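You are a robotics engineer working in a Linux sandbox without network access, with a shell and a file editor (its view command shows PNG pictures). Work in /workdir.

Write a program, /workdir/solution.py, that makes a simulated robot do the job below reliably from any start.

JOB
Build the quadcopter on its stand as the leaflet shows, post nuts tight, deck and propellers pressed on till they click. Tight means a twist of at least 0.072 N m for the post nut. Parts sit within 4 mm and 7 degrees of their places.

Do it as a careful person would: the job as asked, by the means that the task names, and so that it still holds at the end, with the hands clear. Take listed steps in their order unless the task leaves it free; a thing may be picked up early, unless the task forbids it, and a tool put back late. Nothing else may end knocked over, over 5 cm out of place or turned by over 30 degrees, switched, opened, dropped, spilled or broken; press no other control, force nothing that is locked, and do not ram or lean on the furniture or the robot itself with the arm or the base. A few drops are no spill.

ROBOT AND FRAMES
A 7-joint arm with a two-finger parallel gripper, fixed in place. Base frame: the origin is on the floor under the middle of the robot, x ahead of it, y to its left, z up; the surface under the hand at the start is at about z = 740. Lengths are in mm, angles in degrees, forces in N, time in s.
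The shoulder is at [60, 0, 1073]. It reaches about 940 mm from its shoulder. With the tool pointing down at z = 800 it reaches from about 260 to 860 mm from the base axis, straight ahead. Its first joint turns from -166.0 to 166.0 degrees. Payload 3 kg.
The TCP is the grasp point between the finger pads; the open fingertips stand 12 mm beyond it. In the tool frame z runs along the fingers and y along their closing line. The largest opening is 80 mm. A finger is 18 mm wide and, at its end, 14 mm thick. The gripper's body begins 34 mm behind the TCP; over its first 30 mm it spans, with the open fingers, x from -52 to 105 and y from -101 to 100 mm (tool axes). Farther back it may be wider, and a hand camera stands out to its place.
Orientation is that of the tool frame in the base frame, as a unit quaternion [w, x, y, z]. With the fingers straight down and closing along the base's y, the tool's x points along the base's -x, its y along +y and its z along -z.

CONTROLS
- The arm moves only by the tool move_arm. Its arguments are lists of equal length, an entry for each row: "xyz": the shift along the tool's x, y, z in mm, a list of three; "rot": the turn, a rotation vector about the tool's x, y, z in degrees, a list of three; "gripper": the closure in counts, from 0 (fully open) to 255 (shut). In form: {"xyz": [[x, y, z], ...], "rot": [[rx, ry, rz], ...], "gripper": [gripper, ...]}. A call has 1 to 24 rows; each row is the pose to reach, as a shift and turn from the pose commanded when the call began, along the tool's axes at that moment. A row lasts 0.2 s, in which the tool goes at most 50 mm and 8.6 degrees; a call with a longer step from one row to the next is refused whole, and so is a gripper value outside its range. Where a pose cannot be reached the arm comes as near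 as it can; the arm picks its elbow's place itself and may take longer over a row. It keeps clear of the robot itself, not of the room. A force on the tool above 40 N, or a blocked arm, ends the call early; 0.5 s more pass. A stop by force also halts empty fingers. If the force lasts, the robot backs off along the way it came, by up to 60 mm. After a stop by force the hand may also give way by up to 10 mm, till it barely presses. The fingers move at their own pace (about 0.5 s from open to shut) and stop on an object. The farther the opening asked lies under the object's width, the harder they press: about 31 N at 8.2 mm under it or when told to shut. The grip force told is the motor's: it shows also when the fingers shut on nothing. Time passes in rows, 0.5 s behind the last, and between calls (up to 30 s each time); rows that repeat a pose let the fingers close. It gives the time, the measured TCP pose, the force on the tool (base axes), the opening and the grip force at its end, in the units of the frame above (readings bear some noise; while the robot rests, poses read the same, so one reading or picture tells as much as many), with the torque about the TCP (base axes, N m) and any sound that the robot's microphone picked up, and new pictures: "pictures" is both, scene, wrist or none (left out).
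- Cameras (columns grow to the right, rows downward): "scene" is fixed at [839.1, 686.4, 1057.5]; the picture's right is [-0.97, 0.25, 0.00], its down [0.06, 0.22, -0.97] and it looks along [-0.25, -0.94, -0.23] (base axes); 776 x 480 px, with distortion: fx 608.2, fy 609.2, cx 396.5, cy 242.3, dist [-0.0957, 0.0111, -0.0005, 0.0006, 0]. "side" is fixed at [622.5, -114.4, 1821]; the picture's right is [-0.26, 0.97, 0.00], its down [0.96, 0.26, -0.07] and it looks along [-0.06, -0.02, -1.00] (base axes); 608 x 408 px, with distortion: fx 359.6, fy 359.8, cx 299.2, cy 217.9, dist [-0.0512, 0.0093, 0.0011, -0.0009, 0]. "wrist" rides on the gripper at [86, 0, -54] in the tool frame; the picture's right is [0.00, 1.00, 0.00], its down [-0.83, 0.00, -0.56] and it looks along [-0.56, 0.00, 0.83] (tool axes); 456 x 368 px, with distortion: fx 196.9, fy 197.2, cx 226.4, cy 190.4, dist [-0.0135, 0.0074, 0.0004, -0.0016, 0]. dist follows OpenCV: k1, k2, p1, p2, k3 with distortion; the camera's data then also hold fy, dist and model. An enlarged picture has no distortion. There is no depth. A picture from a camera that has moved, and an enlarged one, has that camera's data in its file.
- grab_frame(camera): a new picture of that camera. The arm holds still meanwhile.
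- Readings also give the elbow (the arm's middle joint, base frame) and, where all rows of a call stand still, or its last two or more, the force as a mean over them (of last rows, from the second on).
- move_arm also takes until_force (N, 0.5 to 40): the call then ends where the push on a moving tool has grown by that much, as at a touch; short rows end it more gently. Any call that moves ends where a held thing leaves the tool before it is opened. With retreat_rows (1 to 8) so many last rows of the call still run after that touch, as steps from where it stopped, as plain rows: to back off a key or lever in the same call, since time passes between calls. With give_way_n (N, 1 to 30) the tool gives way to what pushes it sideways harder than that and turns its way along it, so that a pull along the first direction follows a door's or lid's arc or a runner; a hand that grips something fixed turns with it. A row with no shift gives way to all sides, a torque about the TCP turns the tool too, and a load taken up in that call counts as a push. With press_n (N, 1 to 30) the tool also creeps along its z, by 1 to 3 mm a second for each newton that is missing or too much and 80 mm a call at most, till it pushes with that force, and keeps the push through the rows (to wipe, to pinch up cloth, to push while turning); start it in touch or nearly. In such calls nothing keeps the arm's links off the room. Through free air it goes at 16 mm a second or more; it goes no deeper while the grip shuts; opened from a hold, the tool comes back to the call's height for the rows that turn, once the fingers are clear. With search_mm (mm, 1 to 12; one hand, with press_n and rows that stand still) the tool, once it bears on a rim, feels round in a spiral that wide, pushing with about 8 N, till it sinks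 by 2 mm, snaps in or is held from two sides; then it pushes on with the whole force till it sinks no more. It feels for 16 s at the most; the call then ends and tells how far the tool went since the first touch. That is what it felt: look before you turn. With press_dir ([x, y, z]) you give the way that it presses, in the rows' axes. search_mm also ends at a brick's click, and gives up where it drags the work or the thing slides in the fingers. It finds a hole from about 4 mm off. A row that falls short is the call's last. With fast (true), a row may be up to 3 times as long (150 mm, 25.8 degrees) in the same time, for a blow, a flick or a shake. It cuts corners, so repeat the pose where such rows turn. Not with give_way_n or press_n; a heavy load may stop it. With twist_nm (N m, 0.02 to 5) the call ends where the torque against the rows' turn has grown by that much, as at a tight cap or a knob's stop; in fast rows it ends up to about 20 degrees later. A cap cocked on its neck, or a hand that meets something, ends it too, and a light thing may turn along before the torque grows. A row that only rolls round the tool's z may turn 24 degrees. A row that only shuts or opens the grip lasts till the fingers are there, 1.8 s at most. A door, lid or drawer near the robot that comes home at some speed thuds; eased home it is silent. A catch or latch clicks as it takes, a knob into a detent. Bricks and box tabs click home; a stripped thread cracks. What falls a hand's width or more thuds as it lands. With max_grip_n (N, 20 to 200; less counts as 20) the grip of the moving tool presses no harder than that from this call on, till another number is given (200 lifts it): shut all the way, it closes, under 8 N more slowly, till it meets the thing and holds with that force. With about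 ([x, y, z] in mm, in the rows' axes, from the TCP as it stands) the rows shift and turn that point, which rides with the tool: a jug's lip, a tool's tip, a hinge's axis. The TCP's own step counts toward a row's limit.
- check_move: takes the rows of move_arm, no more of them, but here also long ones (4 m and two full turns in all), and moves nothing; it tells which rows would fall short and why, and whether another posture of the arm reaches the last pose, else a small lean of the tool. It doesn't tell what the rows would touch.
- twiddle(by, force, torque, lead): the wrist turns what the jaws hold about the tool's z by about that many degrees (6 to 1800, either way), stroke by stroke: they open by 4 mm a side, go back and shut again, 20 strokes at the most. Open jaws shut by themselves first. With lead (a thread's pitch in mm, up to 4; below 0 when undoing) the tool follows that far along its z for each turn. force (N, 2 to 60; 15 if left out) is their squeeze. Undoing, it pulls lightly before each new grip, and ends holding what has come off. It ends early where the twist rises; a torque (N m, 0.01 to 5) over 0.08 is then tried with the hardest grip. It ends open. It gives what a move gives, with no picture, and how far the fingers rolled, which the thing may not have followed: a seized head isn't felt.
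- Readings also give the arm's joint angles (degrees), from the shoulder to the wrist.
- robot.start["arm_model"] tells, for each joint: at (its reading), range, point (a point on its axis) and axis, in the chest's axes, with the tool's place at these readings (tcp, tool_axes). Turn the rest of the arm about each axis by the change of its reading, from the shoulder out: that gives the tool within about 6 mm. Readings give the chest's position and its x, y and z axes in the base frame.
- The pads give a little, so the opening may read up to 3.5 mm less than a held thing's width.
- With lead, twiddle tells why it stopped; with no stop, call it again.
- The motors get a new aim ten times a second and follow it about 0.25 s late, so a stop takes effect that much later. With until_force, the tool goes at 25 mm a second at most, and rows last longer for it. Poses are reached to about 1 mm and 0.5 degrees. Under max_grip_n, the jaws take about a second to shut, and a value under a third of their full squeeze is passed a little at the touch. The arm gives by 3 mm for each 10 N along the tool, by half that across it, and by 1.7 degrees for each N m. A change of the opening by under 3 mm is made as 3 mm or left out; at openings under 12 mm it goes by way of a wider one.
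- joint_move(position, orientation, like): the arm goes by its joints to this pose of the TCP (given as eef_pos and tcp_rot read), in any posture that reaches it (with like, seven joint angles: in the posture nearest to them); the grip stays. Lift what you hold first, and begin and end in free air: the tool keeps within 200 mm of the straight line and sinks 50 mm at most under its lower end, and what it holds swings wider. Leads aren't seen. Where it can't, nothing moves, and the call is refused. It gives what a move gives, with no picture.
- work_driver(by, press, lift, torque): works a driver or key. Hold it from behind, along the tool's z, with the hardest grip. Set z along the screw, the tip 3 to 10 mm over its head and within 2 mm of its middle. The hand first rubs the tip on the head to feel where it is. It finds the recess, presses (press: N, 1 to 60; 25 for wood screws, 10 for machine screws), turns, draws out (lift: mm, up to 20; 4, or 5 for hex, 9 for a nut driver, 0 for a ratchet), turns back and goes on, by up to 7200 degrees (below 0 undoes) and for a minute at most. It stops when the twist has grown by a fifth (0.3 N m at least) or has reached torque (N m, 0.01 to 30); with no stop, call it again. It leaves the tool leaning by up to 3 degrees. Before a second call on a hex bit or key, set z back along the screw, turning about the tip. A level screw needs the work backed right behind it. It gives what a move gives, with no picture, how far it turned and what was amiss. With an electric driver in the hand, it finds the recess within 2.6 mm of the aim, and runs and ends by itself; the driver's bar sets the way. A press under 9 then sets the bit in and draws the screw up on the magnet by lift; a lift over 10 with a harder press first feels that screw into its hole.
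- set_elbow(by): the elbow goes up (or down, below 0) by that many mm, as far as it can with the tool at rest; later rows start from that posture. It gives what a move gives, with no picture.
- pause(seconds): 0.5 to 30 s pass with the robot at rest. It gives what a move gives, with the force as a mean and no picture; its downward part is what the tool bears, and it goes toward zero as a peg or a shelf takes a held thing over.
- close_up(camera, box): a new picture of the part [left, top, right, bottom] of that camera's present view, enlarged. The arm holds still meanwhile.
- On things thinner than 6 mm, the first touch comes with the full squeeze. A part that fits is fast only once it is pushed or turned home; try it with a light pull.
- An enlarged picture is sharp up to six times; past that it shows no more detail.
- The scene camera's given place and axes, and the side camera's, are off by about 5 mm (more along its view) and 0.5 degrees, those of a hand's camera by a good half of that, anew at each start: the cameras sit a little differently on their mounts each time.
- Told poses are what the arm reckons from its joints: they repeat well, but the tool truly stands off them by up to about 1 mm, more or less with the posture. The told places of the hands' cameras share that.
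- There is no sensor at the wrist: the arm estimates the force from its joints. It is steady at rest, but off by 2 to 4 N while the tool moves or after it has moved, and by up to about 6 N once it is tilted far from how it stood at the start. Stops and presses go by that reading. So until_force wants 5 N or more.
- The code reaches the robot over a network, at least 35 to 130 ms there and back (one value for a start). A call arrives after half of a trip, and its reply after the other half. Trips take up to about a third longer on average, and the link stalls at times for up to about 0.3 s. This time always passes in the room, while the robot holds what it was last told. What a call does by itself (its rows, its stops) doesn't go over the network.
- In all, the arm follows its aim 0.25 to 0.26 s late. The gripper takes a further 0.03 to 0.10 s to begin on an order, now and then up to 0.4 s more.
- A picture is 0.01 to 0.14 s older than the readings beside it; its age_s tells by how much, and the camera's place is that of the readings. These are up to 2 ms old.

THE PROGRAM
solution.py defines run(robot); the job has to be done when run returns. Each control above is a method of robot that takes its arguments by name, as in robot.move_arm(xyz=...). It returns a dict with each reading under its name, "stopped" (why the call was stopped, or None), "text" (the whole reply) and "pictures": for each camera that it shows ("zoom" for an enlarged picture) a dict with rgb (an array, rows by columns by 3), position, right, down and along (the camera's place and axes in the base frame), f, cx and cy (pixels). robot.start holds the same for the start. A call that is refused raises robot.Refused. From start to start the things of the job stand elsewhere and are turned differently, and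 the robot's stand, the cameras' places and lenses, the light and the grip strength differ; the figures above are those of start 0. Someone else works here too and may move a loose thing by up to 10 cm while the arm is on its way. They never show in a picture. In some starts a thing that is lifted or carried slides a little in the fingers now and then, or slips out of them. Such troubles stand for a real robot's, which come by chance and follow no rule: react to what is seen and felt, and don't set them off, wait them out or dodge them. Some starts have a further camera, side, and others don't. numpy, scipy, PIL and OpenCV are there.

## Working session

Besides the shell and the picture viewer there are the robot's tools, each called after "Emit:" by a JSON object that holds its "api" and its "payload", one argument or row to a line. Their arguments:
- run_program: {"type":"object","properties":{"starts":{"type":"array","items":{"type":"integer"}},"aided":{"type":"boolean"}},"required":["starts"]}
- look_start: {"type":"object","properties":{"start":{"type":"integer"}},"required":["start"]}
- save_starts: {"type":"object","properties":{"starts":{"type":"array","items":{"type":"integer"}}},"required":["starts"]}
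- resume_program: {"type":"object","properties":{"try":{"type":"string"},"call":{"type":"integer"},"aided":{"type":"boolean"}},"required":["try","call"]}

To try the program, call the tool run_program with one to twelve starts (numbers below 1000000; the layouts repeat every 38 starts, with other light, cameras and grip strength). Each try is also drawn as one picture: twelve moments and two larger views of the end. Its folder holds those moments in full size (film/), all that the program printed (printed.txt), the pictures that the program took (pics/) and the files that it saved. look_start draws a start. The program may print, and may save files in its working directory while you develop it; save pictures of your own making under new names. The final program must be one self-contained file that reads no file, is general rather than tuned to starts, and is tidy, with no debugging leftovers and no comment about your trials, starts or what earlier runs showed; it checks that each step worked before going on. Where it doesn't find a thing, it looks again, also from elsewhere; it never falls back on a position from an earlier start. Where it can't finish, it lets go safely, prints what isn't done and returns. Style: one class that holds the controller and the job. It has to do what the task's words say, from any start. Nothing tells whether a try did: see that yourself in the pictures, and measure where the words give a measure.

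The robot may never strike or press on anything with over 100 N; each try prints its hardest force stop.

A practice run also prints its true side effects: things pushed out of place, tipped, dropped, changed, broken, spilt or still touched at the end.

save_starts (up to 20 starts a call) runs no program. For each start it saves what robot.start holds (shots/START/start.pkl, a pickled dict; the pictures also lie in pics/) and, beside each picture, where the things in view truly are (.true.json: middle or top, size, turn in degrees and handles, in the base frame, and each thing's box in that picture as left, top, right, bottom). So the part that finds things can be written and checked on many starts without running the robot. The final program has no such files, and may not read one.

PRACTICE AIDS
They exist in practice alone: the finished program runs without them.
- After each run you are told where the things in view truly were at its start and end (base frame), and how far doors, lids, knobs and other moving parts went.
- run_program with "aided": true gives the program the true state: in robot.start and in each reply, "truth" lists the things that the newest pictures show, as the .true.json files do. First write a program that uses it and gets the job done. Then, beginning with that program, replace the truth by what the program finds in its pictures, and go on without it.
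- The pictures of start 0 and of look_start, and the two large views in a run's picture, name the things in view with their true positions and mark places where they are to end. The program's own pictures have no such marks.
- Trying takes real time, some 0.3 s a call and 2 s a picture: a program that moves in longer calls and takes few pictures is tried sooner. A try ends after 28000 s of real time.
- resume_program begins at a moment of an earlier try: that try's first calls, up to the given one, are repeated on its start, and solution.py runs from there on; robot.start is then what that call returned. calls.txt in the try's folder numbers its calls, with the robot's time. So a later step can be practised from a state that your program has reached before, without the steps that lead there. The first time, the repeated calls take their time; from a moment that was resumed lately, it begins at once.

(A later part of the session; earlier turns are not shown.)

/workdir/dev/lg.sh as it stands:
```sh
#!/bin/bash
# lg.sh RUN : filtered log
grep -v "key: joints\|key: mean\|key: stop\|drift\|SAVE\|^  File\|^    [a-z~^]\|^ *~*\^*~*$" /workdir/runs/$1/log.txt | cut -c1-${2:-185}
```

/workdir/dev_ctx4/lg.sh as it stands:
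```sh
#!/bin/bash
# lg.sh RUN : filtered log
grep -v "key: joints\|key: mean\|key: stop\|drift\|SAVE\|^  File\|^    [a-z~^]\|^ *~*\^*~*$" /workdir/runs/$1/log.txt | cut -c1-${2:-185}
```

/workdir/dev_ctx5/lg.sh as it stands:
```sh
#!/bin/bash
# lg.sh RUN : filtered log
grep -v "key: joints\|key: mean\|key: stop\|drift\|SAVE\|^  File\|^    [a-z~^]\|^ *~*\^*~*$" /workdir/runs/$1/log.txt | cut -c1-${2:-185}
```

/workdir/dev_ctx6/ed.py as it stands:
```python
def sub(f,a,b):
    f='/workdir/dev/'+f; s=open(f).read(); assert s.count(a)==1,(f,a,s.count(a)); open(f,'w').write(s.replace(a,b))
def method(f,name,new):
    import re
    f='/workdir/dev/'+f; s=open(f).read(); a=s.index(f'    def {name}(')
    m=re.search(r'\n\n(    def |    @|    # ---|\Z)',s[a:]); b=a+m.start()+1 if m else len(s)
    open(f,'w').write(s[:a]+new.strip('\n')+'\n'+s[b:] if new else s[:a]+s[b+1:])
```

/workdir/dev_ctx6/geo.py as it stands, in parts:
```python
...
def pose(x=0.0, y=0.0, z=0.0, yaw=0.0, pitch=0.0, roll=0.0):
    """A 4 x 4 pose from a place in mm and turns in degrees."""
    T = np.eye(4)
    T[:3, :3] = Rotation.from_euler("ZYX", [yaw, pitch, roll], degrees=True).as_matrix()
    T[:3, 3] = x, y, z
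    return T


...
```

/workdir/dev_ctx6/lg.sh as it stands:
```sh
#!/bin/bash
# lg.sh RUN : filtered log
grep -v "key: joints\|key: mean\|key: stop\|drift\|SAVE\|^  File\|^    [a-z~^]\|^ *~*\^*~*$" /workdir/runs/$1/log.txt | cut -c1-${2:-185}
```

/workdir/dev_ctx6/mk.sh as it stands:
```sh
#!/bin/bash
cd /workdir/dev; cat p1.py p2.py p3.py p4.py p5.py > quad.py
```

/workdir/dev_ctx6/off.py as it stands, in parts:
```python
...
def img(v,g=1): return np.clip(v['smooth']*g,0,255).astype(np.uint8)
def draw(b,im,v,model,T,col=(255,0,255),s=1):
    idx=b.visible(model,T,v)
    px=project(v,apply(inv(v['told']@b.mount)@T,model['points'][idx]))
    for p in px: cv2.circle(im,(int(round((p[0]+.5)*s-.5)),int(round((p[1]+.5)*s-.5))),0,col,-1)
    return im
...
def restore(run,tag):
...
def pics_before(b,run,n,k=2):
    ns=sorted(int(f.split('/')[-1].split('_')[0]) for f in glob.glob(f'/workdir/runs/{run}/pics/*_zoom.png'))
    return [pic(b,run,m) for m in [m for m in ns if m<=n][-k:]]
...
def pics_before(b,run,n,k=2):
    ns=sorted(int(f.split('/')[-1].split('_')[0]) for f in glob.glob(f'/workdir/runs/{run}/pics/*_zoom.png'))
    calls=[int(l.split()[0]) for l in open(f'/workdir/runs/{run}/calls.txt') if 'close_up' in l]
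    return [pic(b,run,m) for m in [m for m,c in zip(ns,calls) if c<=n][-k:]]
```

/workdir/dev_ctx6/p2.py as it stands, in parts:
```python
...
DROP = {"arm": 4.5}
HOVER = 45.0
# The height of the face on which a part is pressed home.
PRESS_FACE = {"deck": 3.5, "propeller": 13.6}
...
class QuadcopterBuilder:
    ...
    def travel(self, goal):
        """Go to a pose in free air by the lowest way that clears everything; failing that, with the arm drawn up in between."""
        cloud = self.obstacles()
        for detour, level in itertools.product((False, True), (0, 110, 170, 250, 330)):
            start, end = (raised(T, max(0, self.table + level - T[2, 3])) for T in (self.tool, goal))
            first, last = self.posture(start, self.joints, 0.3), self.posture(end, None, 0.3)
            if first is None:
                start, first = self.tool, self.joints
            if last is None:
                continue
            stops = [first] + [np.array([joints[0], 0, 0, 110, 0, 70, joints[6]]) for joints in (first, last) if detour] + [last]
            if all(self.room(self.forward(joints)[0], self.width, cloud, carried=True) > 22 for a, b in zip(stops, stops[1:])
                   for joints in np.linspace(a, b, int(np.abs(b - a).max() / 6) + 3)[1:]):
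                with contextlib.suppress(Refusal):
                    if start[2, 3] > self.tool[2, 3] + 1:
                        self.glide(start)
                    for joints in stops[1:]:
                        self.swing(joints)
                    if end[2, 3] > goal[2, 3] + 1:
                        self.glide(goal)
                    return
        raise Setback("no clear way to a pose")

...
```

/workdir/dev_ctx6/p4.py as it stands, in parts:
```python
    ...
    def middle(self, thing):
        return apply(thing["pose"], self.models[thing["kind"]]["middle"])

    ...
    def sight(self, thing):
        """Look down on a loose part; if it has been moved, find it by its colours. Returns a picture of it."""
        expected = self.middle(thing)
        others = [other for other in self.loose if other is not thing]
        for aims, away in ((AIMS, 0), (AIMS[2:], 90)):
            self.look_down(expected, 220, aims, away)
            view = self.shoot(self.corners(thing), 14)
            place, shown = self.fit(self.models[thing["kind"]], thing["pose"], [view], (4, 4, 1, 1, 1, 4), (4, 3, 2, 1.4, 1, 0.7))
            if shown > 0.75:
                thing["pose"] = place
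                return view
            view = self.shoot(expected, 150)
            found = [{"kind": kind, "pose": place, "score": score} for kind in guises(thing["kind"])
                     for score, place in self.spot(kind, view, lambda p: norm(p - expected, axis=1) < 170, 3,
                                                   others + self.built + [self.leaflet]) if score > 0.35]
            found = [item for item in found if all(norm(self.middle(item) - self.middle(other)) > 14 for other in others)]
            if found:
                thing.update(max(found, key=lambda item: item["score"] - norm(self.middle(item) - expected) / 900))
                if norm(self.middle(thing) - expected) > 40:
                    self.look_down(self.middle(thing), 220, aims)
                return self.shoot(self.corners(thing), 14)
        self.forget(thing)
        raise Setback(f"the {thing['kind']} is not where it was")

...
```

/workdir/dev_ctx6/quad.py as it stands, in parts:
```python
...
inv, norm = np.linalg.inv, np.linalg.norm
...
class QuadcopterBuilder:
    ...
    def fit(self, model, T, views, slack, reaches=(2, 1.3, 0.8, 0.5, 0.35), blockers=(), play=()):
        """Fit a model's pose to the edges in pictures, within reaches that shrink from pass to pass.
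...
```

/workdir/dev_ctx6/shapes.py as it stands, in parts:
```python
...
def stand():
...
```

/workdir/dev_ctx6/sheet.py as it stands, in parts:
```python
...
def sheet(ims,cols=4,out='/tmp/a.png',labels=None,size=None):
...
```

```bash
cd /workdir && for s in 38 41 42 43 46 48; do echo "=== $s"; dev/lg.sh 020_start$s 200 | grep -B7 -A2 'SETBACK\|force on\|stopped by' | grep -v "key: " | head -42; done
```

```text
=== 38
[439 t691]   descend left -0.35 err [ 0.18 -0.39  0.35 -0.24  0.08  0.28] F [-0.2 -0.7  0.6]
[442 t694]   held lying nut w 13.0 d [-0.    0.03 -0.03] dp [-0.23 -0.07 -0.04] fits 1 shown 0.86 o067 
[450 t707]   held lying nut w 13.0 d [-0.    0.01 -0.04] dp [-0.12 -0.01 -0.03] fits 1 shown 0.94 o068 
[451 t712]   descend left 0.3 err [-0.3  -0.43 -0.3   0.02  0.08 -0.19] F [ 0.2 -1.8  1.1]
[453 t715] set down lying nut [ 154.48 -182.42   -0.  ] yaw 23.7 tilt 0.1
[459 t721] locate lying nut [ 154.83 -183.54   -0.45] yaw 23.5 tilt 0.1 moved 1.3 fits 19 shown 0.86 o069
[459 t721] grasp lying nut grip [ 6.12  0.   15.65] yaw -0 lean 45 w 14 o 24
[470 t735]    STOP: stopped in row 5: the force on the tool passed its limit at 40 N (the readings are from after the st F [ 1.2 -0.9  0.6] w 24.0 at [ 159.82 -181.27   15.17] yaw -135.0 tilt 0.1
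[470 t735]   descend left -0.03 err [ 0.14  0.07  0.18 -0.03  0.22 -0.07] F [ 1.2 -0.9  0.6]
[473 t738]   held lying nut w 13.0 d [ 0.09  0.03 -0.07] dp [-0.17  0.09 -0.24] fits 1 shown 0.79 o070 
--
[630 t1199] locate lying nut [ 64.48 109.43  -0.15] yaw -173.2 tilt 0.1 moved 0.7 fits 19 shown 0.76 o093
[630 t1199] DRAG lying nut [ 64.48 109.43  -0.15] yaw -173.2 tilt 0.1 tool [ 58.5  108.69  27.35] yaw 105.0 tilt 0.1
[634 t1210]   descend left 1.36 err [-1.03  0.2  -1.36 -0.26 -0.02 -0.  ] F [-0.5 -1.1  0.1]
[638 t1220]   dragged to [ 75.48 128.48  -0.13] yaw -173.2 tilt 0.1
[646 t1226] locate lying nut [ 73.27 124.05  -0.47] yaw -173.5 tilt 0.1 moved 4.9 fits 20 shown 0.93 o094
[646 t1226] grasp lying nut grip [ 6.   0.  13.5] yaw -90 lean 0 w 28.1 o 38.1
[656 t1237]   descend left 0.19 err [-0.24 -0.39 -0.19 -0.52 -0.25 -0.28] F [-1.1 -0.4  0.6]
[657 t1238]    STOP: stopped in row 1: the force on the tool passed its limit at 40 N (the readings are from after the st F [-1.1 -0.7  0.2] w 34.5 at [ 68.93 123.51  12.82] yaw -135.0 tilt 0.1
[658 t1239] SETBACK the fingers did not get the lying nut
[666 t1250] locate lying nut [ 76.41 124.02  -0.47] yaw -172.8 tilt 0.1 moved 3.7 fits 20 shown 0.93 o095
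[666 t1250] grasp lying nut grip [ 6.   0.  13.5] yaw -90 lean 0 w 28.1 o 38.1
=== 41
[501 t790] grasp lying nut grip [ 6.12  0.   15.65] yaw -0 lean 45 w 14 o 24
[511 t802]   descend left 0.0 err [ 0.19 -0.43  0.18  0.08  0.03  0.07] F [ 0.7  0.3 -1.7]
[514 t805]   held lying nut w 12.9 d [-0.12 -2.17  0.03] dp [ 1.2  -0.34 -0.55] fits 43 shown 0.85 o071 
[524 t816]   held nut w 12.9 d [-0.01  0.01  0.01] dp [0.03 0.09 0.03] fits 43 shown 0.69 o072 
[525 t822]   descend left 0.24 err [ 0.33 -0.5  -0.45 -0.02 -0.04 -0.2 ] F [-0.1 -1.3 -0.4]
[527 t824] set down nut [-160.  300.    0.] yaw -39.3 tilt 0.1
[538 t836] locate nut [-156.21  458.04   -1.07] yaw 84.1 tilt 0.1 moved 158.1 fits 18 shown 0.29 o073
[538 t836] SETBACK the nut does not look as it should
[547 t850] locate lying nut [  45.72 -132.59    0.09] yaw 22.5 tilt 0.1 moved 1.2 fits 19 shown 0.84 o074
[547 t850] grasp lying nut grip [-0.   0.  13.5] yaw -0 lean 0 w 14 o 24
=== 42
[81 t105]   base stand [-0.08 -0.16 -0.12  0.02  0.01 -0.  ] shown 0.83 o006
[83 t109]   descend left 1.11 err [-0.14  0.02 -1.11 -0.02 -0.09  0.04] F [ 1.1 -1.3  0.7]
[83 t109]   inserted [ 0.16  0.02  0.11  0.02 -0.09 -0.04]
[90 t117] inspect plate True [-0.56 -0.44  0.03 -0.   -0.23  0.03] shown 0.85 o007 
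[90 t117] == INSTALL red arm
[96 t126] locate red arm [ 133.31 -287.31    0.42] yaw 99.5 tilt 0.0 moved 1.6 fits 11 shown 0.87 o008
[96 t126] grasp red arm grip [ 0.  -0.  13.2] yaw 180 lean 0 w 14.2 o 24.2
[100 t131] SETBACK the red arm has moved
[112 t144] locate red arm [ 145.1  -216.64    0.18] yaw 94.7 tilt 0.0 moved 71.9 fits 11 shown 0.85 o009
[112 t144] grasp red arm grip [ 0.  -0.  13.2] yaw 180 lean 0 w 14.2 o 24.2
[121 t156]   descend left 0.05 err [-0.45 -0.19 -0.05  0.    0.    0.11] F [ 0.1 -1.1  1.3]
[124 t159]   held red arm w 12.8 d [-0.01 -0.2   0.19] dp [ 0.63 -0.03  0.05] fits 1 shown 0.76 o010 
[129 t164]   held red arm w 12.8 d [-0.01 -0.05 -0.15] dp [0.09 0.03 0.01] fits 43 shown 0.74 o011 
[130 t164]   base plate [-0.47  0.34  0.1   0.    0.   -0.14] shown 0.86 o012
[133 t168]   held red arm w 12.8 d [-0.02  0.   -0.18] dp [ 0.02  0.15 -0.02] fits 43 shown 0.70 o013 
[134 t168]   base plate [ 0.08 -0.29  0.14 -0.01  0.02  0.32] shown 0.76 o014
[137 t171]   base plate [-0.04 -0.01  0.14 -0.01  0.02  0.  ] shown 0.76 o015
[138 t174]    STOP: stopped in row 11: the force on the tool passed its limit at 40 N (the readings are from after the s F [ 0.3 -1.2 -0.3] w 12.8 at [39.76 39.97 39.52] yaw 135.0 tilt 0.0
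[138 t174]   descend left -0.11 err [ 0.99  0.55  0.12 -0.3   0.29  0.23] F [ 0.3 -1.2 -0.3]
[138 t174]   inserted [ 1.07 -0.63  3.39 -0.3  -0.29 -0.23]
=== 43
[100 t127] inspect plate True [ 0.47  0.71  0.85  0.24 -0.35 -0.01] shown 0.82 o009 
[100 t127] == INSTALL red arm
[106 t134] locate red arm [ 148.47 -100.05    0.25] yaw -79.7 tilt 0.0 moved 0.6 fits 3 shown 0.89 o010
[106 t134] grasp red arm grip [-0.   0.  13.2] yaw -0 lean 0 w 14.2 o 24.2
[115 t148]   descend left 0.32 err [-0.15 -0.02 -0.32  0.23  0.1   0.25] F [-1.2 -0.6 -0.3]
[118 t151]   held red arm w 12.7 d [-0.   -0.22 -0.11] dp [-0.37 -0.02  0.03] fits 1 shown 0.80 o011 
[120 t154]    STOP: the held thing left the tool; the commanded pose is now the measured one F [ 0.7 -0.6  0.3] w 0.0 at [113.79 -67.92  68.95] yaw -180.0 tilt 0.0
[121 t156] SETBACK the red arm slipped out of the fingers
[129 t166] locate red arm [  44.69 -155.49    1.08] yaw -178.3 tilt 0.0 moved 2.5 fits 11 shown 0.87 o012
[129 t166] grasp red arm grip [-0.   0.  13.2] yaw -0 lean 0 w 14.2 o 24.2
--
[187 t238]   base plate [-0.03  0.09 -0.14 -0.    0.02 -0.02] shown 0.84 o024
[188 t242]   descend left -0.2 err [ 0.14 -0.66  0.2   0.27  0.   -0.01] F [-0.2 -1.6 -0.5]
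[188 t242]   inserted [-0.15 -0.71  2.3  -0.27  0.    0.01]
[195 t250] inspect red arm True [-0.79 -0.01  0.81  0.71 -0.07  0.46] shown 0.80 o025 
[195 t250] == INSTALL black arm
[203 t258] locate black arm [ 119.36 -247.44    0.1 ] yaw -176.5 tilt 0.0 moved 1.7 fits 11 shown 0.87 o026
[203 t258] grasp black arm grip [-0.   0.  13.2] yaw -0 lean 0 w 14.2 o 24.2
[207 t263] SETBACK the black arm has moved
[219 t277] locate black arm [  67.97 -287.54   -0.57] yaw -168.5 tilt 0.0 moved 65.9 fits 11 shown 0.80 o027
[219 t277] grasp black arm grip [-0.   0.  13.2] yaw -0 lean 0 w 14.2 o 24.2
--
[1073 t1899] inspect orange propeller True [-0.36 -0.46  1.13 -0.16 -0.82  0.4 ] shown 0.87 o162 
[1073 t1899] == INSTALL orange propeller
[1073 t1899] SURVEY ('orange propeller',)
[1099 t1926]   surveyed 1
[1106 t1936] locate orange propeller [ 71.19 153.23   0.12] yaw 1.4 tilt 0.0 moved 1.2 fits 3 shown 0.90 o163
[1106 t1936] DRAG orange propeller [ 71.19 153.23   0.12] yaw 1.4 tilt 0.0 tool [ 71.19 153.21  27.42] yaw 90.0 tilt 0.0
[1110 t1952]   descend left 1.92 err [ 0.02  0.34 -1.92 -0.08  0.08 -0.  ] F [ 0.3  0.3 -1.8]
[1111 t1955]    STOP: stopped in row 10: the force on the tool passed its limit at 40 N (the readings are from after the s F [ 1.1 -0.2 -1.8] w 0.0 at [ 71.15 163.79  26.84] yaw -180.0 tilt 0.0
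[1114 t1959]   dragged to [ 71.17 193.23   0.15] yaw 1.4 tilt 0.0
[1122 t1966] locate orange propeller [ 71.57 163.42  -0.46] yaw 0.8 tilt 0.0 moved 29.8 fits 4 shown 0.96 o164
=== 46
[757 t1396] set down nut [ 160. -180.    0.] yaw 35.6 tilt 0.1
[763 t1402] locate nut [ 158.24 -179.5     1.17] yaw 36.4 tilt 0.1 moved 2.2 fits 3 shown 0.96 o109
[763 t1402] grasp nut grip [-0.  0. 16.] yaw -0 lean 0 w 14 o 24
[772 t1413]   descend left 0.37 err [-0.   -0.09 -0.37  0.13  0.22 -0.08] F [ 0.7 -0.1  0.5]
[775 t1416]   held nut w 12.6 d [-0.   -0.19  0.  ] dp [-2.16 -0.1   2.9 ] fits 43 shown 0.91 o110 
[782 t1425]   held nut w 12.6 d [-0.01  0.01  0.  ] dp [-0.01 -0.   -0.02] fits 1 shown 0.86 o111 
[783 t1425]   base plate [-0.03  0.31 -0.01  0.    0.01 -0.38] shown 0.86 o112
[783 t1425] SETBACK the nut has slid in the fingers
[787 t1429]   held nut w 12.6 d [0.   0.01 0.  ] dp [ 0.01 -0.01 -0.02] fits 1 shown 0.86 o113 
[788 t1434]   descend left -0.02 err [ 0.03 -0.65  0.02 -0.03 -0.03 -0.15] F [ 0.2 -0.5  0.3]
=== 48
[562 t1011]   descend left -0.66 err [-0.24 -0.75  0.74 -0.02 -0.29  0.14] F [0.3 2.2 1.4]
[565 t1014]   held lying nut w 27.8 d [-0.02 14.27  0.03] dp [ 1.77 -0.31 -2.36] fits 43 shown 0.70 o078 
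[570 t1050]   held lying nut w 27.7 d [0.02 0.   0.1 ] dp [ 0.03 -0.02  0.15] fits 1 shown 0.96 o079 
[571 t1055]   descend left 0.35 err [-0.43  0.53 -0.22 -0.02 -0.01 -0.48] F [-0.7  1.4  2. ]
[573 t1057] set down lying nut [ -17.53 -190.17   -0.02] yaw -75.3 tilt 0.2
[579 t1064] locate lying nut [ -16.63 -188.19   -0.21] yaw -74.0 tilt 0.2 moved 2.3 fits 20 shown 0.95 o080
[579 t1064] grasp lying nut grip [ 6.12  0.   15.65] yaw -0 lean 45 w 14 o 24
[583 t1069] SETBACK the lying nut has moved
[595 t1082] locate lying nut [ -66.99 -252.63   -0.16] yaw -124.0 tilt 0.2 moved 84.4 fits 20 shown 0.96 o081
[595 t1082] grasp lying nut grip [-0.   0.  13.5] yaw -0 lean 0 w 14 o 24
```

```bash
cd /workdir && ls runs/020_start41/pics | awk -F_ '$1>=522 && $1<=539' ; dev/lg.sh 020_start41 160 | grep -n "locate\|SURVEY\|survey" | sed -n 10,40p; dev/py - <<'E'
import glob,cv2,numpy as np
fs=[f for f in sorted(glob.glob('/workdir/runs/020_start41/pics/*.png')+glob.glob('/workdir/runs/020_start41/pics/*.jpg')) if 520<=int(f.split('/')[-1].split('_')[0])<=539]
print(fs)
ims=[cv2.resize(cv2.imread(f),(456,373)) for f in fs]
while len(ims)%3: ims.append(ims[0]*0)
cv2.imwrite('/tmp/a.png',np.vstack([np.hstack(ims[i:i+3]) for i in range(0,len(ims),3)]))
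E
```

```text
524_zoom.json
524_zoom.png
528_zoom.json
528_zoom.png
536_zoom.json
536_zoom.png
101:[376 t498] locate lying nut [-144.47   46.37   -0.32] yaw 14.8 tilt 0.1 moved 0.5 fits 19 shown 0.81 o054
108:[404 t537] locate lying nut [  74.14 -227.99   -0.07] yaw 14.4 tilt 0.1 moved 1.5 fits 20 shown 0.91 o057
115:[437 t580] locate nut [  77.94 -228.29    0.17] yaw 13.5 tilt 0.1 moved 2.1 fits 3 shown 0.97 o060
132:[475 t754] locate lying nut [-124.83  293.58   -1.09] yaw -39.0 tilt 0.1 moved 0.9 fits 19 shown 0.85 o067
139:[501 t790] locate lying nut [-162.47  304.8    -1.29] yaw -39.4 tilt 0.1 moved 2.7 fits 19 shown 0.82 o070
146:[538 t836] locate nut [-156.21  458.04   -1.07] yaw 84.1 tilt 0.1 moved 158.1 fits 18 shown 0.29 o073
148:[547 t850] locate lying nut [  45.72 -132.59    0.09] yaw 22.5 tilt 0.1 moved 1.2 fits 19 shown 0.84 o074
155:[574 t889] locate lying nut [  44.22 -191.05   -0.19] yaw -37.3 tilt 0.1 moved 1.7 fits 20 shown 0.94 o077
162:[603 t926] locate nut [  45.96 -195.46    0.21] yaw -17.6 tilt 0.1 moved 2.1 fits 3 shown 0.97 o080
183:[650 t1116] locate lying nut [ -1.62 123.48  -0.82] yaw -15.2 tilt 0.1 moved 11.6 fits 20 shown 0.94 o089
190:[679 t1154] locate lying nut [  41.27 -194.28   -0.14] yaw -15.1 tilt 0.1 moved 0.9 fits 19 shown 0.82 o092
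197:[709 t1194] locate nut [  45.69 -194.57   -0.06] yaw -15.0 tilt 0.1 moved 2.7 fits 3 shown 0.93 o095
214:[740 t1365] SURVEY ('lying nut', 'nut')
215:[765 t1392]   surveyed 9
216:[771 t1402] locate nut [-161.69  301.05   -0.78] yaw -120.7 tilt 0.1 moved 2.6 fits 3 shown 0.93 o102
235:[818 t1589] locate camera [-58.24 123.96  -0.49] yaw 1.8 tilt 0.1 moved 0.3 fits 4 shown 0.90 o111
242:[846 t1630] locate camera [  44.02 -193.75    0.4 ] yaw -38.6 tilt 0.1 moved 0.8 fits 3 shown 0.91 o114
254:[885 t1674] locate autopilot [-55.07 270.01   9.47] yaw 90.1 tilt 0.1 moved 1.6 fits 3 shown 0.91 o121
266:[921 t1722] locate deck [-68.5  379.67  -0.9 ] yaw -5.1 tilt 0.1 moved 0.8 fits 11 shown 0.85 o128
273:[946 t1758] locate deck [-160.02  316.05   -0.4 ] yaw -5.2 tilt 0.1 moved 0.4 fits 7 shown 0.86 o131
289:[988 t1815] locate battery [-134.78  145.94   -0.06] yaw 116.6 tilt 0.1 moved 0.2 fits 11 shown 0.82 o139
302:[1027 t1860] locate orange propeller [161.04  85.46   0.86] yaw 161.6 tilt 0.1 moved 2.3 fits 3 shown 0.93 o147
309:[1052 t1893] locate white propeller [127.09 237.19  -0.81] yaw -88.9 tilt 0.1 moved 0.8 fits 4 shown 0.97 o150
327:[1102 t1953] locate white propeller [ 20.69 305.13  -0.58] yaw -90.7 tilt 0.1 moved 0.9 fits 3 shown 0.96 o157
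345:[1154 t2018] locate orange propeller [ 82.19 331.79  -0.89] yaw 83.0 tilt 0.1 moved 0.9 fits 3 shown 0.94 o164
364:[1206 t2081] locate orange propeller [ 160.05 -180.11    0.48] yaw -98.6 tilt 0.1 moved 0.5 fits 3 shown 0.95 o172
['/workdir/runs/020_start41/pics/521_zoom.png', '/workdir/runs/020_start41/pics/524_zoom.png', '/workdir/runs/020_start41/pics/528_zoom.png', '/workdir/runs/020_start41/pics/536_zoom.png']
```

View /tmp/a.png

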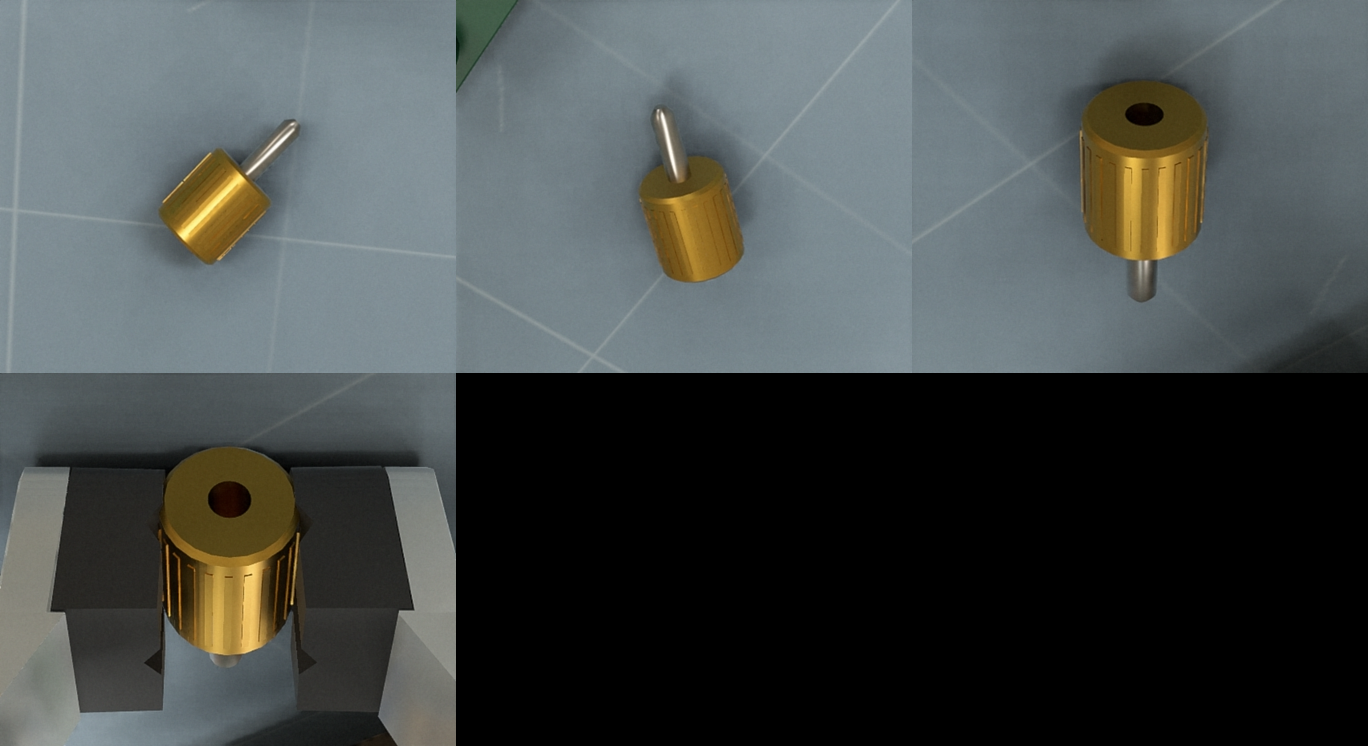

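```bash
cd /workdir && awk '$2>=820 && $2<=837' runs/020_start41/calls.txt | tr '\n' ';'; dev/py - <<'E'
import glob,cv2,numpy as np
fs=[f for f in sorted(glob.glob('/workdir/runs/020_start41/pics/*.png')) if 546<=int(f.split('/')[-1].split('_')[0])<=562]
print([f[-12:] for f in fs])
ims=[cv2.resize(cv2.imread(f),(400,327)) for f in fs]
while len(ims)%3: ims.append(ims[0]*0)
cv2.imwrite('/tmp/a.png',np.vstack([np.hstack(ims[i:i+3]) for i in range(0,len(ims),3)]))
E
```

```text
525 821.8 s move_arm;526 823.0 s move_arm;527 824.4 s move_arm;528 826.1 s joint_move;529 827.8 s joint_move;530 829.4 s pause;531 829.5 s close_up;532 829.6 s close_up;533 830.8 s joint_move;534 832.4 s pause;535 832.5 s close_up;536 834.3 s joint_move;537 835.9 s pause;538 836.0 s close_up;539 836.9 s move_arm;['548_zoom.png', '551_zoom.png', '556_zoom.png']
```

View /tmp/a.png

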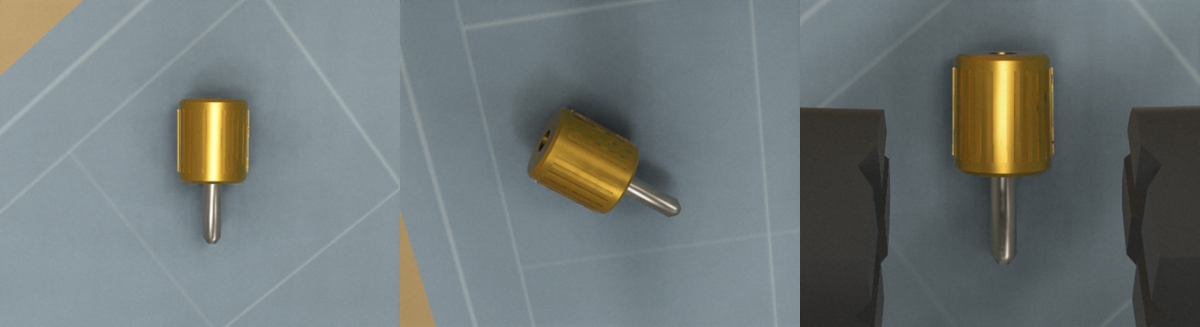

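```bash
cd /workdir && cat dev/off.py; ls runs/020_start41/pics/*.png | wc -l; grep -c close_up runs/020_start41/calls.txt
```

```text
import sys,pickle,json,numpy as np,cv2
sys.path.insert(0,'/workdir/dev')
from quad import *
from sheet import sheet
class Fake:
    def __init__(s,n=0):
        s.start=pickle.load(open(f'/workdir/shots/{n}/start.pkl','rb'))
def fat(v):
    v=dict(v); v['smooth']=v['smooth'].astype(np.float32); v['tone']=np.log(v['smooth']+25); v['masks']={}; return v
_b=None
def load(path,n=0):
    global _b
    if _b is None: _b=QuadcopterBuilder(Fake(n))
    d=pickle.load(open(path,'rb'))
    b=_b; b.stand=d['stand']; b.mount=d['mount']; b.gains=d['gains']; b.table=b.stand[2,3]
    return b,[fat(v) for v in d['views']],d
def img(v,g=1): return np.clip(v['smooth']*g,0,255).astype(np.uint8)
def draw(b,im,v,model,T,col=(255,0,255),s=1):
    idx=b.visible(model,T,v)
    px=project(v,apply(inv(v['told']@b.mount)@T,model['points'][idx]))
    for p in px: cv2.circle(im,(int(round((p[0]+.5)*s-.5)),int(round((p[1]+.5)*s-.5))),0,col,-1)
    return im
def mosaic(b,vs,s=0.6,X=(300,-480),Y=(-620,620),z=0):
    xs=np.arange(X[0],X[1],-1/s)[::-1]; ys=np.arange(Y[0],Y[1],1/s)
    gx,gy=np.meshgrid(xs,ys,indexing='ij')
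    P=apply(b.stand,np.c_[gx.ravel(),gy.ravel(),np.full(gx.size,z)])
    out=np.zeros((gx.size,3),np.uint8); best=np.full(gx.size,1e9)
    for v in vs:
        cam=v['told']@b.mount
        px=project(v,apply(inv(cam),P)).astype(np.float32)
        ok=(px>1).all(1)&(px[:,0]<454)&(px[:,1]<371)
        d=norm(P[:,:2]-cam[:2,3],axis=1); m=ok&(d<best)
        im=cv2.remap(img(v,b.gains),px.reshape(*gx.shape,2),None,cv2.INTER_LINEAR).reshape(-1,3)
        out[m]=im[m]; best[m]=d[m]
    return out.reshape(*gx.shape,3)
import glob
K={'frame plate':'plate','red motor arm':'red arm','black motor arm':'black arm','power board':'power board','autopilot board':'autopilot','flight camera':'camera','small battery':'battery','post nut':'nut','battery deck':'deck','orange propeller':'orange propeller','white propeller':'white propeller'}
def truth(n):
    T={}
    for f in glob.glob(f'/workdir/shots/{n}/pics/*.true.json'):
        for t in json.load(open(f))['things']: T[tuple(t['centre'])]=t
    return [dict(t,kind=K[t['name']]) for t in T.values()]
def mid(b,kind,T):
    c=b.models[kind]['corners']; return apply(T,(c.min(0)+c.max(0))/2)
def world(b,vs,s=0.52):
    im=mosaic(b,vs,s).copy()
    def put(P,col):
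        q=apply(inv(b.stand),P)
        for p,c in zip(q,col): cv2.circle(im,(int((p[1]+620)*s),int((p[0]+480)*s)),0,tuple(int(x) for x in c),-1)
    S=b.scenery[np.argsort(b.scenery[:,2])]
    put(S,cv2.applyColorMap(np.clip((S[:,2]-740)*3.5,0,255).astype(np.uint8),cv2.COLORMAP_TURBO)[:,0,::-1])
    for t in b.loose:
        P=b.cloud(t)[::4]; put(P,[(0,255,0)]*len(P))
        p=apply(inv(b.stand),t['pose'][:3,3]); cv2.putText(im,t['kind'][:3],(int((p[1]+620)*s)+6,int((p[0]+480)*s)-6),0,.35,(255,255,255),1)
    return im
def builder():
    global _b
    if _b is None: _b=QuadcopterBuilder(Fake(0))
    return _b
def helds(run):
    L=[]
    with open(f'/workdir/runs/{run}/held.pkl','rb') as f:
        while True:
            try: d=pickle.load(f)
            except EOFError: return L
            d['smooth']=cv2.GaussianBlur(d['rgb'].astype(np.float32),(0,0),0.7); d['tone']=np.log(d['smooth']+25); d['masks']={}; d['held']=[]; L.append(d)
def restore(run,tag):
    b=builder(); b.__dict__.update(pickle.load(open(f'/workdir/runs/{run}/state_{tag}.pkl','rb')))
    n=int(run.split('start')[1])
    try:
        s=pickle.load(open(f'/workdir/shots/{n}/start.pkl','rb')); arm=s['arm_model']
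        b.arm={k:np.array(arm[k],float) for k in ('at','range','point','axis')}; b.arm['axis']/=norm(b.arm['axis'],axis=1)[:,None]; b.arm['point']+=s['chest position']
        b.arm['tool']=b.frame(np.add(arm['tcp'],s['chest position']),arm['tool_axes']); b.shoulder=b.arm['point'][0]; b.note(s)
    except FileNotFoundError: pass
    return b
def plan_view(b,s=0.7,extra=()):
    im=np.full((int(800*s),int(1240*s),3),40,np.uint8)
    def px(P): q=apply(inv(b.stand),P); return np.c_[(q[:,1]+620)*s,(q[:,0]+480)*s].astype(int)
    for key,col in (('table',(110,90,50)),('mat',(70,90,110))):
        for p in px(apply(b.stand,GRID[b.regions[key]])): cv2.circle(im,tuple(p),2,col,-1)
    S=b.scenery[np.argsort(b.scenery[:,2])]
    for p,c in zip(px(S),cv2.applyColorMap(np.clip((S[:,2]-740)*3.5,0,255).astype(np.uint8),cv2.COLORMAP_TURBO)[:,0,::-1]): cv2.circle(im,tuple(p),1,c.tolist(),-1)
    for t in b.loose+b.built+[{'kind':'stand','pose':b.stand}]:
        for p in px(b.cloud(t)): cv2.circle(im,tuple(p),0,(0,255,0),-1)
        p=px(t['pose'][None,:3,3])[0]; cv2.putText(im,t['kind'][:3],(p[0]+6,p[1]-6),0,.4,(255,255,255),1)
    for p in px(np.array(extra).reshape(-1,3)): cv2.circle(im,tuple(p),3,(255,0,255),-1)
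    c=px(b.shoulder[None])[0]
    for r in (295,790): cv2.circle(im,tuple(c),int(r*s),(200,200,200),1)
    return im
def views_of(run): return [fat(v) for v in pickle.load(open(f'/workdir/runs/{run}/views.pkl','rb'))]
def pic(b,run,n,width=80):
    j=json.load(open(f'/workdir/runs/{run}/pics/{n:03d}_zoom.json')); rgb=cv2.imread(f'/workdir/runs/{run}/pics/{n:03d}_zoom.png')[:,:,::-1]
    told=b.frame(j['position'],[j[k] for k in ('right','down','along')]); sm=cv2.GaussianBlur(rgb.astype(np.float32),(0,0),0.7)
    return {'smooth':sm,'tone':np.log(sm+25),'told':told,'f':j['f'],'masks':{},'centre':np.array([j['cx'],j['cy']]),'tool':told@inv(b.eye),'width':width,'held':[]}
def pics_before(b,run,n,k=2):
    ns=sorted(int(f.split('/')[-1].split('_')[0]) for f in glob.glob(f'/workdir/runs/{run}/pics/*_zoom.png'))
    return [pic(b,run,m) for m in [m for m in ns if m<=n][-k:]]
def dots(b,im,v,P,col):
    for p in project(v,apply(inv(v['told']@b.mount),P)):
        if abs(p).max()<5000: cv2.circle(im,(int(p[0]),int(p[1])),1,col,-1)
    return im
def pics_before(b,run,n,k=2):
    ns=sorted(int(f.split('/')[-1].split('_')[0]) for f in glob.glob(f'/workdir/runs/{run}/pics/*_zoom.png'))
    calls=[int(l.split()[0]) for l in open(f'/workdir/runs/{run}/calls.txt') if 'close_up' in l]
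    return [pic(b,run,m) for m in [m for m,c in zip(ns,calls) if c<=n][-k:]]
301
298
```

```bash
cd /workdir && dev/py - <<'E'
from off import *
b=restore('020_start41','back538')
ns=sorted(int(f.split('/')[-1].split('_')[0]) for f in glob.glob('/workdir/runs/020_start41/pics/*_zoom.png'))
calls=[int(l.split()[0]) for l in open('/workdir/runs/020_start41/calls.txt') if 'close_up' in l]
print(len(ns),len(calls),[(m,c) for m,c in zip(ns,calls) if 510<c<545])
vs=pics_before(b,'020_start41',538,6)
T=b.stand@pose(-160,300,0,-39.3)
ims=[]
for v in vs:
    im=img(v).copy(); draw(b,im,v,b.models['nut'],T); ims.append(im)
    print(b.fit(b.models['nut'],T,[v],(4,4,1,1,1,4),(4,3,2,1.4,1,0.7))[1])
sheet(ims,3)
E
```

```text
298 298 [(564, 514), (574, 524), (582, 531), (583, 532), (586, 535), (589, 538), (595, 544)]
0.7290142839416767
0.0
0.6530654510273842
0.9735840545616176
0.0
0.0
```

View /tmp/a.png

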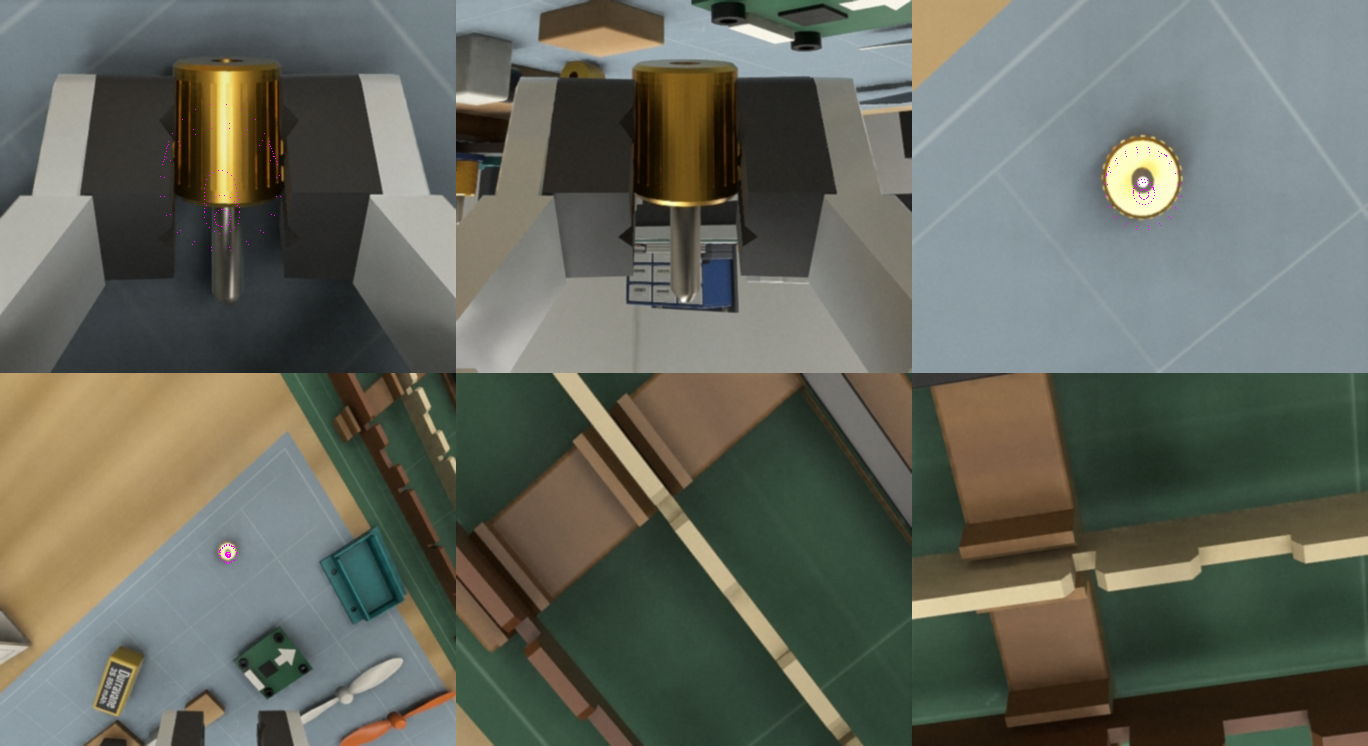

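```bash
cd /workdir && dev/py - <<'E'
from ed import *
sub('p2.py','itertools.product((False, True), (0, 110, 170, 250, 330))','itertools.product((False, True), LEVELS)')
sub('p2.py','HOVER = 45.0\n','''# How far the hand stays above a grip or a seat on its way there, and the heights over the table at which it may travel.
HOVER = 45.0
LEVELS = (0, 75, 90, 110, 140, 170, 250, 330)
''')
sub('p4.py','''            found = [item for item in found if all(norm(self.middle(item) - self.middle(other)) > 14 for other in others)]
''','''            found = [item for item in found if all(norm(self.middle(item) - self.middle(other)) > 14 for other in others)]
            if shown > 0.55:
                found.append({"kind": thing["kind"], "pose": place, "score": shown})
''')
E
dev/mk.sh; awk 'length>120' dev/quad.py | wc -l; awk 'length>130' dev/quad.py | wc -l; awk 'length>140' dev/quad.py | wc -l; python3 -c "import black" ; python3 -m pyflakes dev/quad.py; python3 -m pycodestyle --version; python3 --version
```

```text
60
19
2
Python 3.13.15Traceback (most recent call last):
  File "<string>", line 1, in <module>
    import black
ModuleNotFoundError: No module named 'black'
python3.13: No module named pyflakes
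python3.13: No module named pycodestyle
```

```bash
cd /workdir && awk 'length>120{print FILENAME":"FNR": "$0}' dev/p1.py dev/p2.py | cut -c1-170
```

```text
dev/p1.py:160:             + prism([(25.2, 0), (12.8, 11.4), (12.8, -11.4)], 3, 3.04, "white") + box(3.8, 12.8, -4.2, 4.2, 3, 3.04, "white")
dev/p1.py:165:     end, side = (bar([(gap, 3.5), (gap + 3.15, 3.5), (gap + 3.15, top), (gap + 1.85, top), (gap, top - 3.5)], half_length, "teal")
dev/p1.py:248:                 under, over = ((beyond + lift * rows[:, b:b + 3]) @ planes[:, :3].T + planes[:, 3] for lift in (-0.2, 0.3))
dev/p1.py:252:     return {"points": rows[:, :3], "along": rows[:, 3:6], "n1": rows[:, 6:9], "n2": rows[:, 9:12], "weight": rows[:, 12]}
dev/p1.py:313:     """Ways to hold a part, as (tool pose in its axes, width), with the fingers' lowest corner at the height of a tip."""
dev/p2.py:75: # How far above its seat a part first meets its guides, how far above it a first touch may leave it, and from how high it may be let go.
dev/p2.py:234:         """Give the robot an order and keep its readings. Notices a catch that takes or pops, and a held part that gets away."""
dev/p2.py:253:                             rot=[[float(v) for v in step[3:]] for step in steps], gripper=[closure] * len(steps), **options)
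dev/p2.py:284:         """Go to a posture by the joints, in pieces that each stay near a straight line; shorter ones with a part in hand."""
dev/p2.py:296:         """Go to a pose in free air by the lowest way that clears everything; failing that, with the arm drawn up in between."""
dev/p2.py:305:             stops = [first] + [np.array([joints[0], 0, 0, 110, 0, 70, joints[6]]) for joints in (first, last) if detour] + [last]
dev/p2.py:306:             if all(self.room(self.forward(joints)[0], self.width, cloud, carried=True) > 22 for a, b in zip(stops, stops[1:])
dev/p2.py:339:                 "centre": np.array([picture["cx"], picture["cy"]]), "tool": self.tool, "reading": reading, "width": self.width,
dev/p2.py:350:         """Bring the camera over a point, by the first of some (slant, lean) aims that has room; turned away by some degrees if it can."""
dev/p2.py:382:                 found |= ((hue - h0) % 360 <= h1 - h0) & (saturation >= s0) & (saturation <= s1) & (value >= v0) & (value <= v1)
dev/p2.py:417:         rows, columns = np.nonzero((self.mask(view, next(iter(pattern["groups"]))) > 0.6) & ~grown(self.outline(view, known), 2))
dev/p2.py:510:                                np.clip((strength - 0.03) / 0.15, 0, 1), np.full(len(index), max(0.5 / scale, reach / 4))))
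dev/p2.py:515:                 step = np.linalg.solve(J.T @ (J * trust[:, None]) + np.diag(prior), J.T @ (trust * miss) - prior * total)
dev/p2.py:540:             for score, place in self.spot("stand", view, lambda p: in_reach(p) & (norm(p - point, axis=1) < 420), most=1):
dev/p2.py:555:         """See the stand from several sides, and fit the camera's mount: its aim by the stand, its place by the fingers."""
dev/p2.py:564:         self.eye = self.eye @ nudge(np.mean([step_of(inv(view["reading"] @ self.eye) @ view["told"]) for view in views], axis=0))
dev/p2.py:587:                                  (3, 3, 3, 0.6, 0, 0.6), (2.5, 1.7, 1, 0.6, 0.4, 0.3)) for guess in guesses), key=lambda item: item[1])
```

```bash
cd /workdir && cp dev/quad.py /tmp/quad_before.py && awk 'length>120{print FILENAME":"FNR": "$0}' dev/p3.py dev/p4.py dev/p5.py | cut -c1-170; cat dev/ed.py
```

```text
dev/p3.py:48:                 rim = apply(pose(yaw=yaw), [(x, y * (210 + out), 0) for x, y in ((-90, -1), (out, -1), (out, 1), (-90, 1))])
dev/p3.py:66:             for score, place in self.spot(kind, view, lambda points: self.within(bench, points), COUNTS.get(kind, 1) + 1,
dev/p3.py:77:                     guesses = [pose(*ray * (self.table + height - thing["pose"][2, 3]) / ray[2]) @ thing["pose"] for height in (0, 10)]
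dev/p3.py:78:                     thing["pose"] = max((self.fit(self.models[thing["kind"]], guess, near + wide, (2, 2, 2, 2, 2, 2), (3, 2, 1.5))
dev/p3.py:104:             points.append(GRID[below & ~grown(below, -1) | below & (np.indices(inner.shape).sum(0) % 3 == 0)] + (0, 0, height))
dev/p4.py:25:             place, shown = self.fit(self.models[thing["kind"]], thing["pose"], [view], (4, 4, 1, 1, 1, 4), (4, 3, 2, 1.4, 1, 0.7))
dev/p4.py:33:             found = [item for item in found if all(norm(self.middle(item) - self.middle(other)) > 14 for other in others)]
dev/p4.py:55:         """Fit a loose part to pictures. It may lie flat, on a block, or lean on something. Tells whether they show it."""
dev/p4.py:59:         guesses = [(thing["kind"], thing["pose"])] + [(kind, place @ start) for start in STARTS for kind, place in places]
dev/p4.py:62:             T, shown = self.fit(self.models[kind], guess, views, (4, 4, 6, 6, 6, 5), (4, 3, 2, 1.4, 1, 0.7, 0.5), blockers)
dev/p4.py:72:             level, fine = self.fit(self.models[kind], pose(*T[:3, 3], yaw_of(T)), views, (1, 1, 1, 0, 0, 1), (1.5, 1, 0.7, 0.5), blockers)
dev/p4.py:83:         alike = [other for other in self.loose + self.built if {"brass", "orange"} & set(self.patterns[other["kind"]]["groups"])]
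dev/p4.py:86:             image = (self.mask(view, "table") > 0.5) & ~grown(self.outline(view, alike + [{"kind": "stand", "pose": self.stand}]), 4)
dev/p4.py:93:         """Measure where the part sits in the fingers, as it may have slid or turned. Tells whether it was found there."""
dev/p4.py:107:                 other = max((self.fit(model, view["tool"] @ guess, [view], slack(*sizes), (3, 2, 1.4, 1, 0.7, 0.5, 0.35), blockers)
dev/p4.py:118:         if apply(tool, [(x, y * (opening / 2 + 14), 12) for x in (-9, 9) for y in (-1, 1)])[:, 2].min() < self.table - 0.8:
dev/p4.py:139:         return any(norm(apply(T, TIP) - apply(tool, TIP)) < 5 and abs(T[:3, 1] @ tool[:3, 1]) > 0.97 for T in self.balked)
dev/p4.py:190:         self.held = {"kind": thing["kind"], "width": self.width, "pose": nudge(step_of(inside @ grip) * (1, 0, 1, 0, 1, 0)) @ inv(grip)}
dev/p4.py:214:         score = np.minimum(room, 90) - np.maximum(np.abs(reach - 530) - 170, 0) / 2 - 0.04 * norm(spots - self.tool[:3, 3], axis=1)
dev/p4.py:233:         """A free place for the held part, and the first of some leans that serves; if it can be, a place where it can then be taken as wanted."""
dev/p4.py:242:             if (tree.query(cloud[:, :2], distance_upper_bound=gap)[0].min() > gap and self.within(self.regions["mat"], cloud).all()
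dev/p4.py:279:         ways = [apply(pose(yaw=heading), (length, 0, 0)) for length in (22, 40, 60, 90)[:1 if thing["kind"] == "lying nut" else 4]
dev/p4.py:284:         ways = list(itertools.islice((way for way in ways if self.any_grip({**thing, "pose": pose(*way) @ thing["pose"]})), 6)) or ways
dev/p4.py:285:         for room, lean, way, turn in itertools.product((3, 0.7), (0, 15, 30), ways[:12], (90, 270, 0, 180, 45, 135, 225, 315)):
dev/p4.py:289:             if not self.has_balked(tool) and all(self.ease(pose(*way * k) @ raised(tool, -2), 0, cloud) > room for k in np.linspace(0, 1, 5)):
dev/p4.py:301:         self.rows([step * k for k in np.r_[np.zeros(5), np.linspace(0.1, 1, 14), 1, 1]], press_n=7, press_dir=(-tool[2, :3]).tolist())
dev/p4.py:330:             if (thing["kind"] in COUNTS or thing["kind"] != coming["kind"]) and norm(self.middle(thing) - self.middle(coming)) < 220:
dev/p4.py:355:         thing = min(things, key=lambda thing: (thing["kind"] != kind, 0 if plan(thing) else 1 if self.any_grip(thing) else 2))
dev/p4.py:395:         T, shown = self.fit(self.models[kind], base["pose"], views, (1, 1, 0.4, 0.1, 0.1, 1), (2, 1.4, 1, 0.7, 0.5, 0.35), blockers)
dev/p4.py:416:             if self.clearance(kind, raised(goal(), 1.0), self.held["width"] - 2) is None or kind == "nut" and not self.runs_true():
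dev/p4.py:431:         """Lower the held part into its seat. If it stays on the rim, line it up again, and then feel round for the way in."""
dev/p4.py:456:         fits = [self.fit(model, seat @ start, views, (2, 2, 2, 2, 2, 2), (2.5, 1.7, 1.1, 0.7, 0.5), self.built) for start in starts]
dev/p5.py:25:         """Turn the nut between the fingers. Returns how far they rolled, and whether the twist asked for was reached."""
dev/p5.py:31:         """Run the held nut down its post until it is tight, and let it go. One that binds on the way is taken off again."""
dev/p5.py:64:         """Press the held part on until it clicks: the deck in the grip, and else with the fingertips once it is let go."""
dev/p5.py:121:             self.install("nut", [(plate, pose(yaw=post) @ pose(20, 20, 10.9, yaw)) for yaw in range(0, 360, 45)], self.tighten)
dev/p5.py:127:             self.install(colour + " propeller", [(arms[corner], pose(54.9, 0, 23.3, yaw)) for yaw in ENDS], self.press_home)
dev/p5.py:150:         left = {kind: COUNTS.get(kind, 1) - sum(thing["kind"] == kind for thing in self.built) for kind in SHAPES if kind != "lying nut"}
def sub(f,a,b):
    f='/workdir/dev/'+f; s=open(f).read(); assert s.count(a)==1,(f,a,s.count(a)); open(f,'w').write(s.replace(a,b))
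def method(f,name,new):
    import re
    f='/workdir/dev/'+f; s=open(f).read(); a=s.index(f'    def {name}(')
    m=re.search(r'\n\n(    def |    @|    # ---|\Z)',s[a:]); b=a+m.start()+1 if m else len(s)
    open(f,'w').write(s[:a]+new.strip('\n')+'\n'+s[b:] if new else s[:a]+s[b+1:])
```

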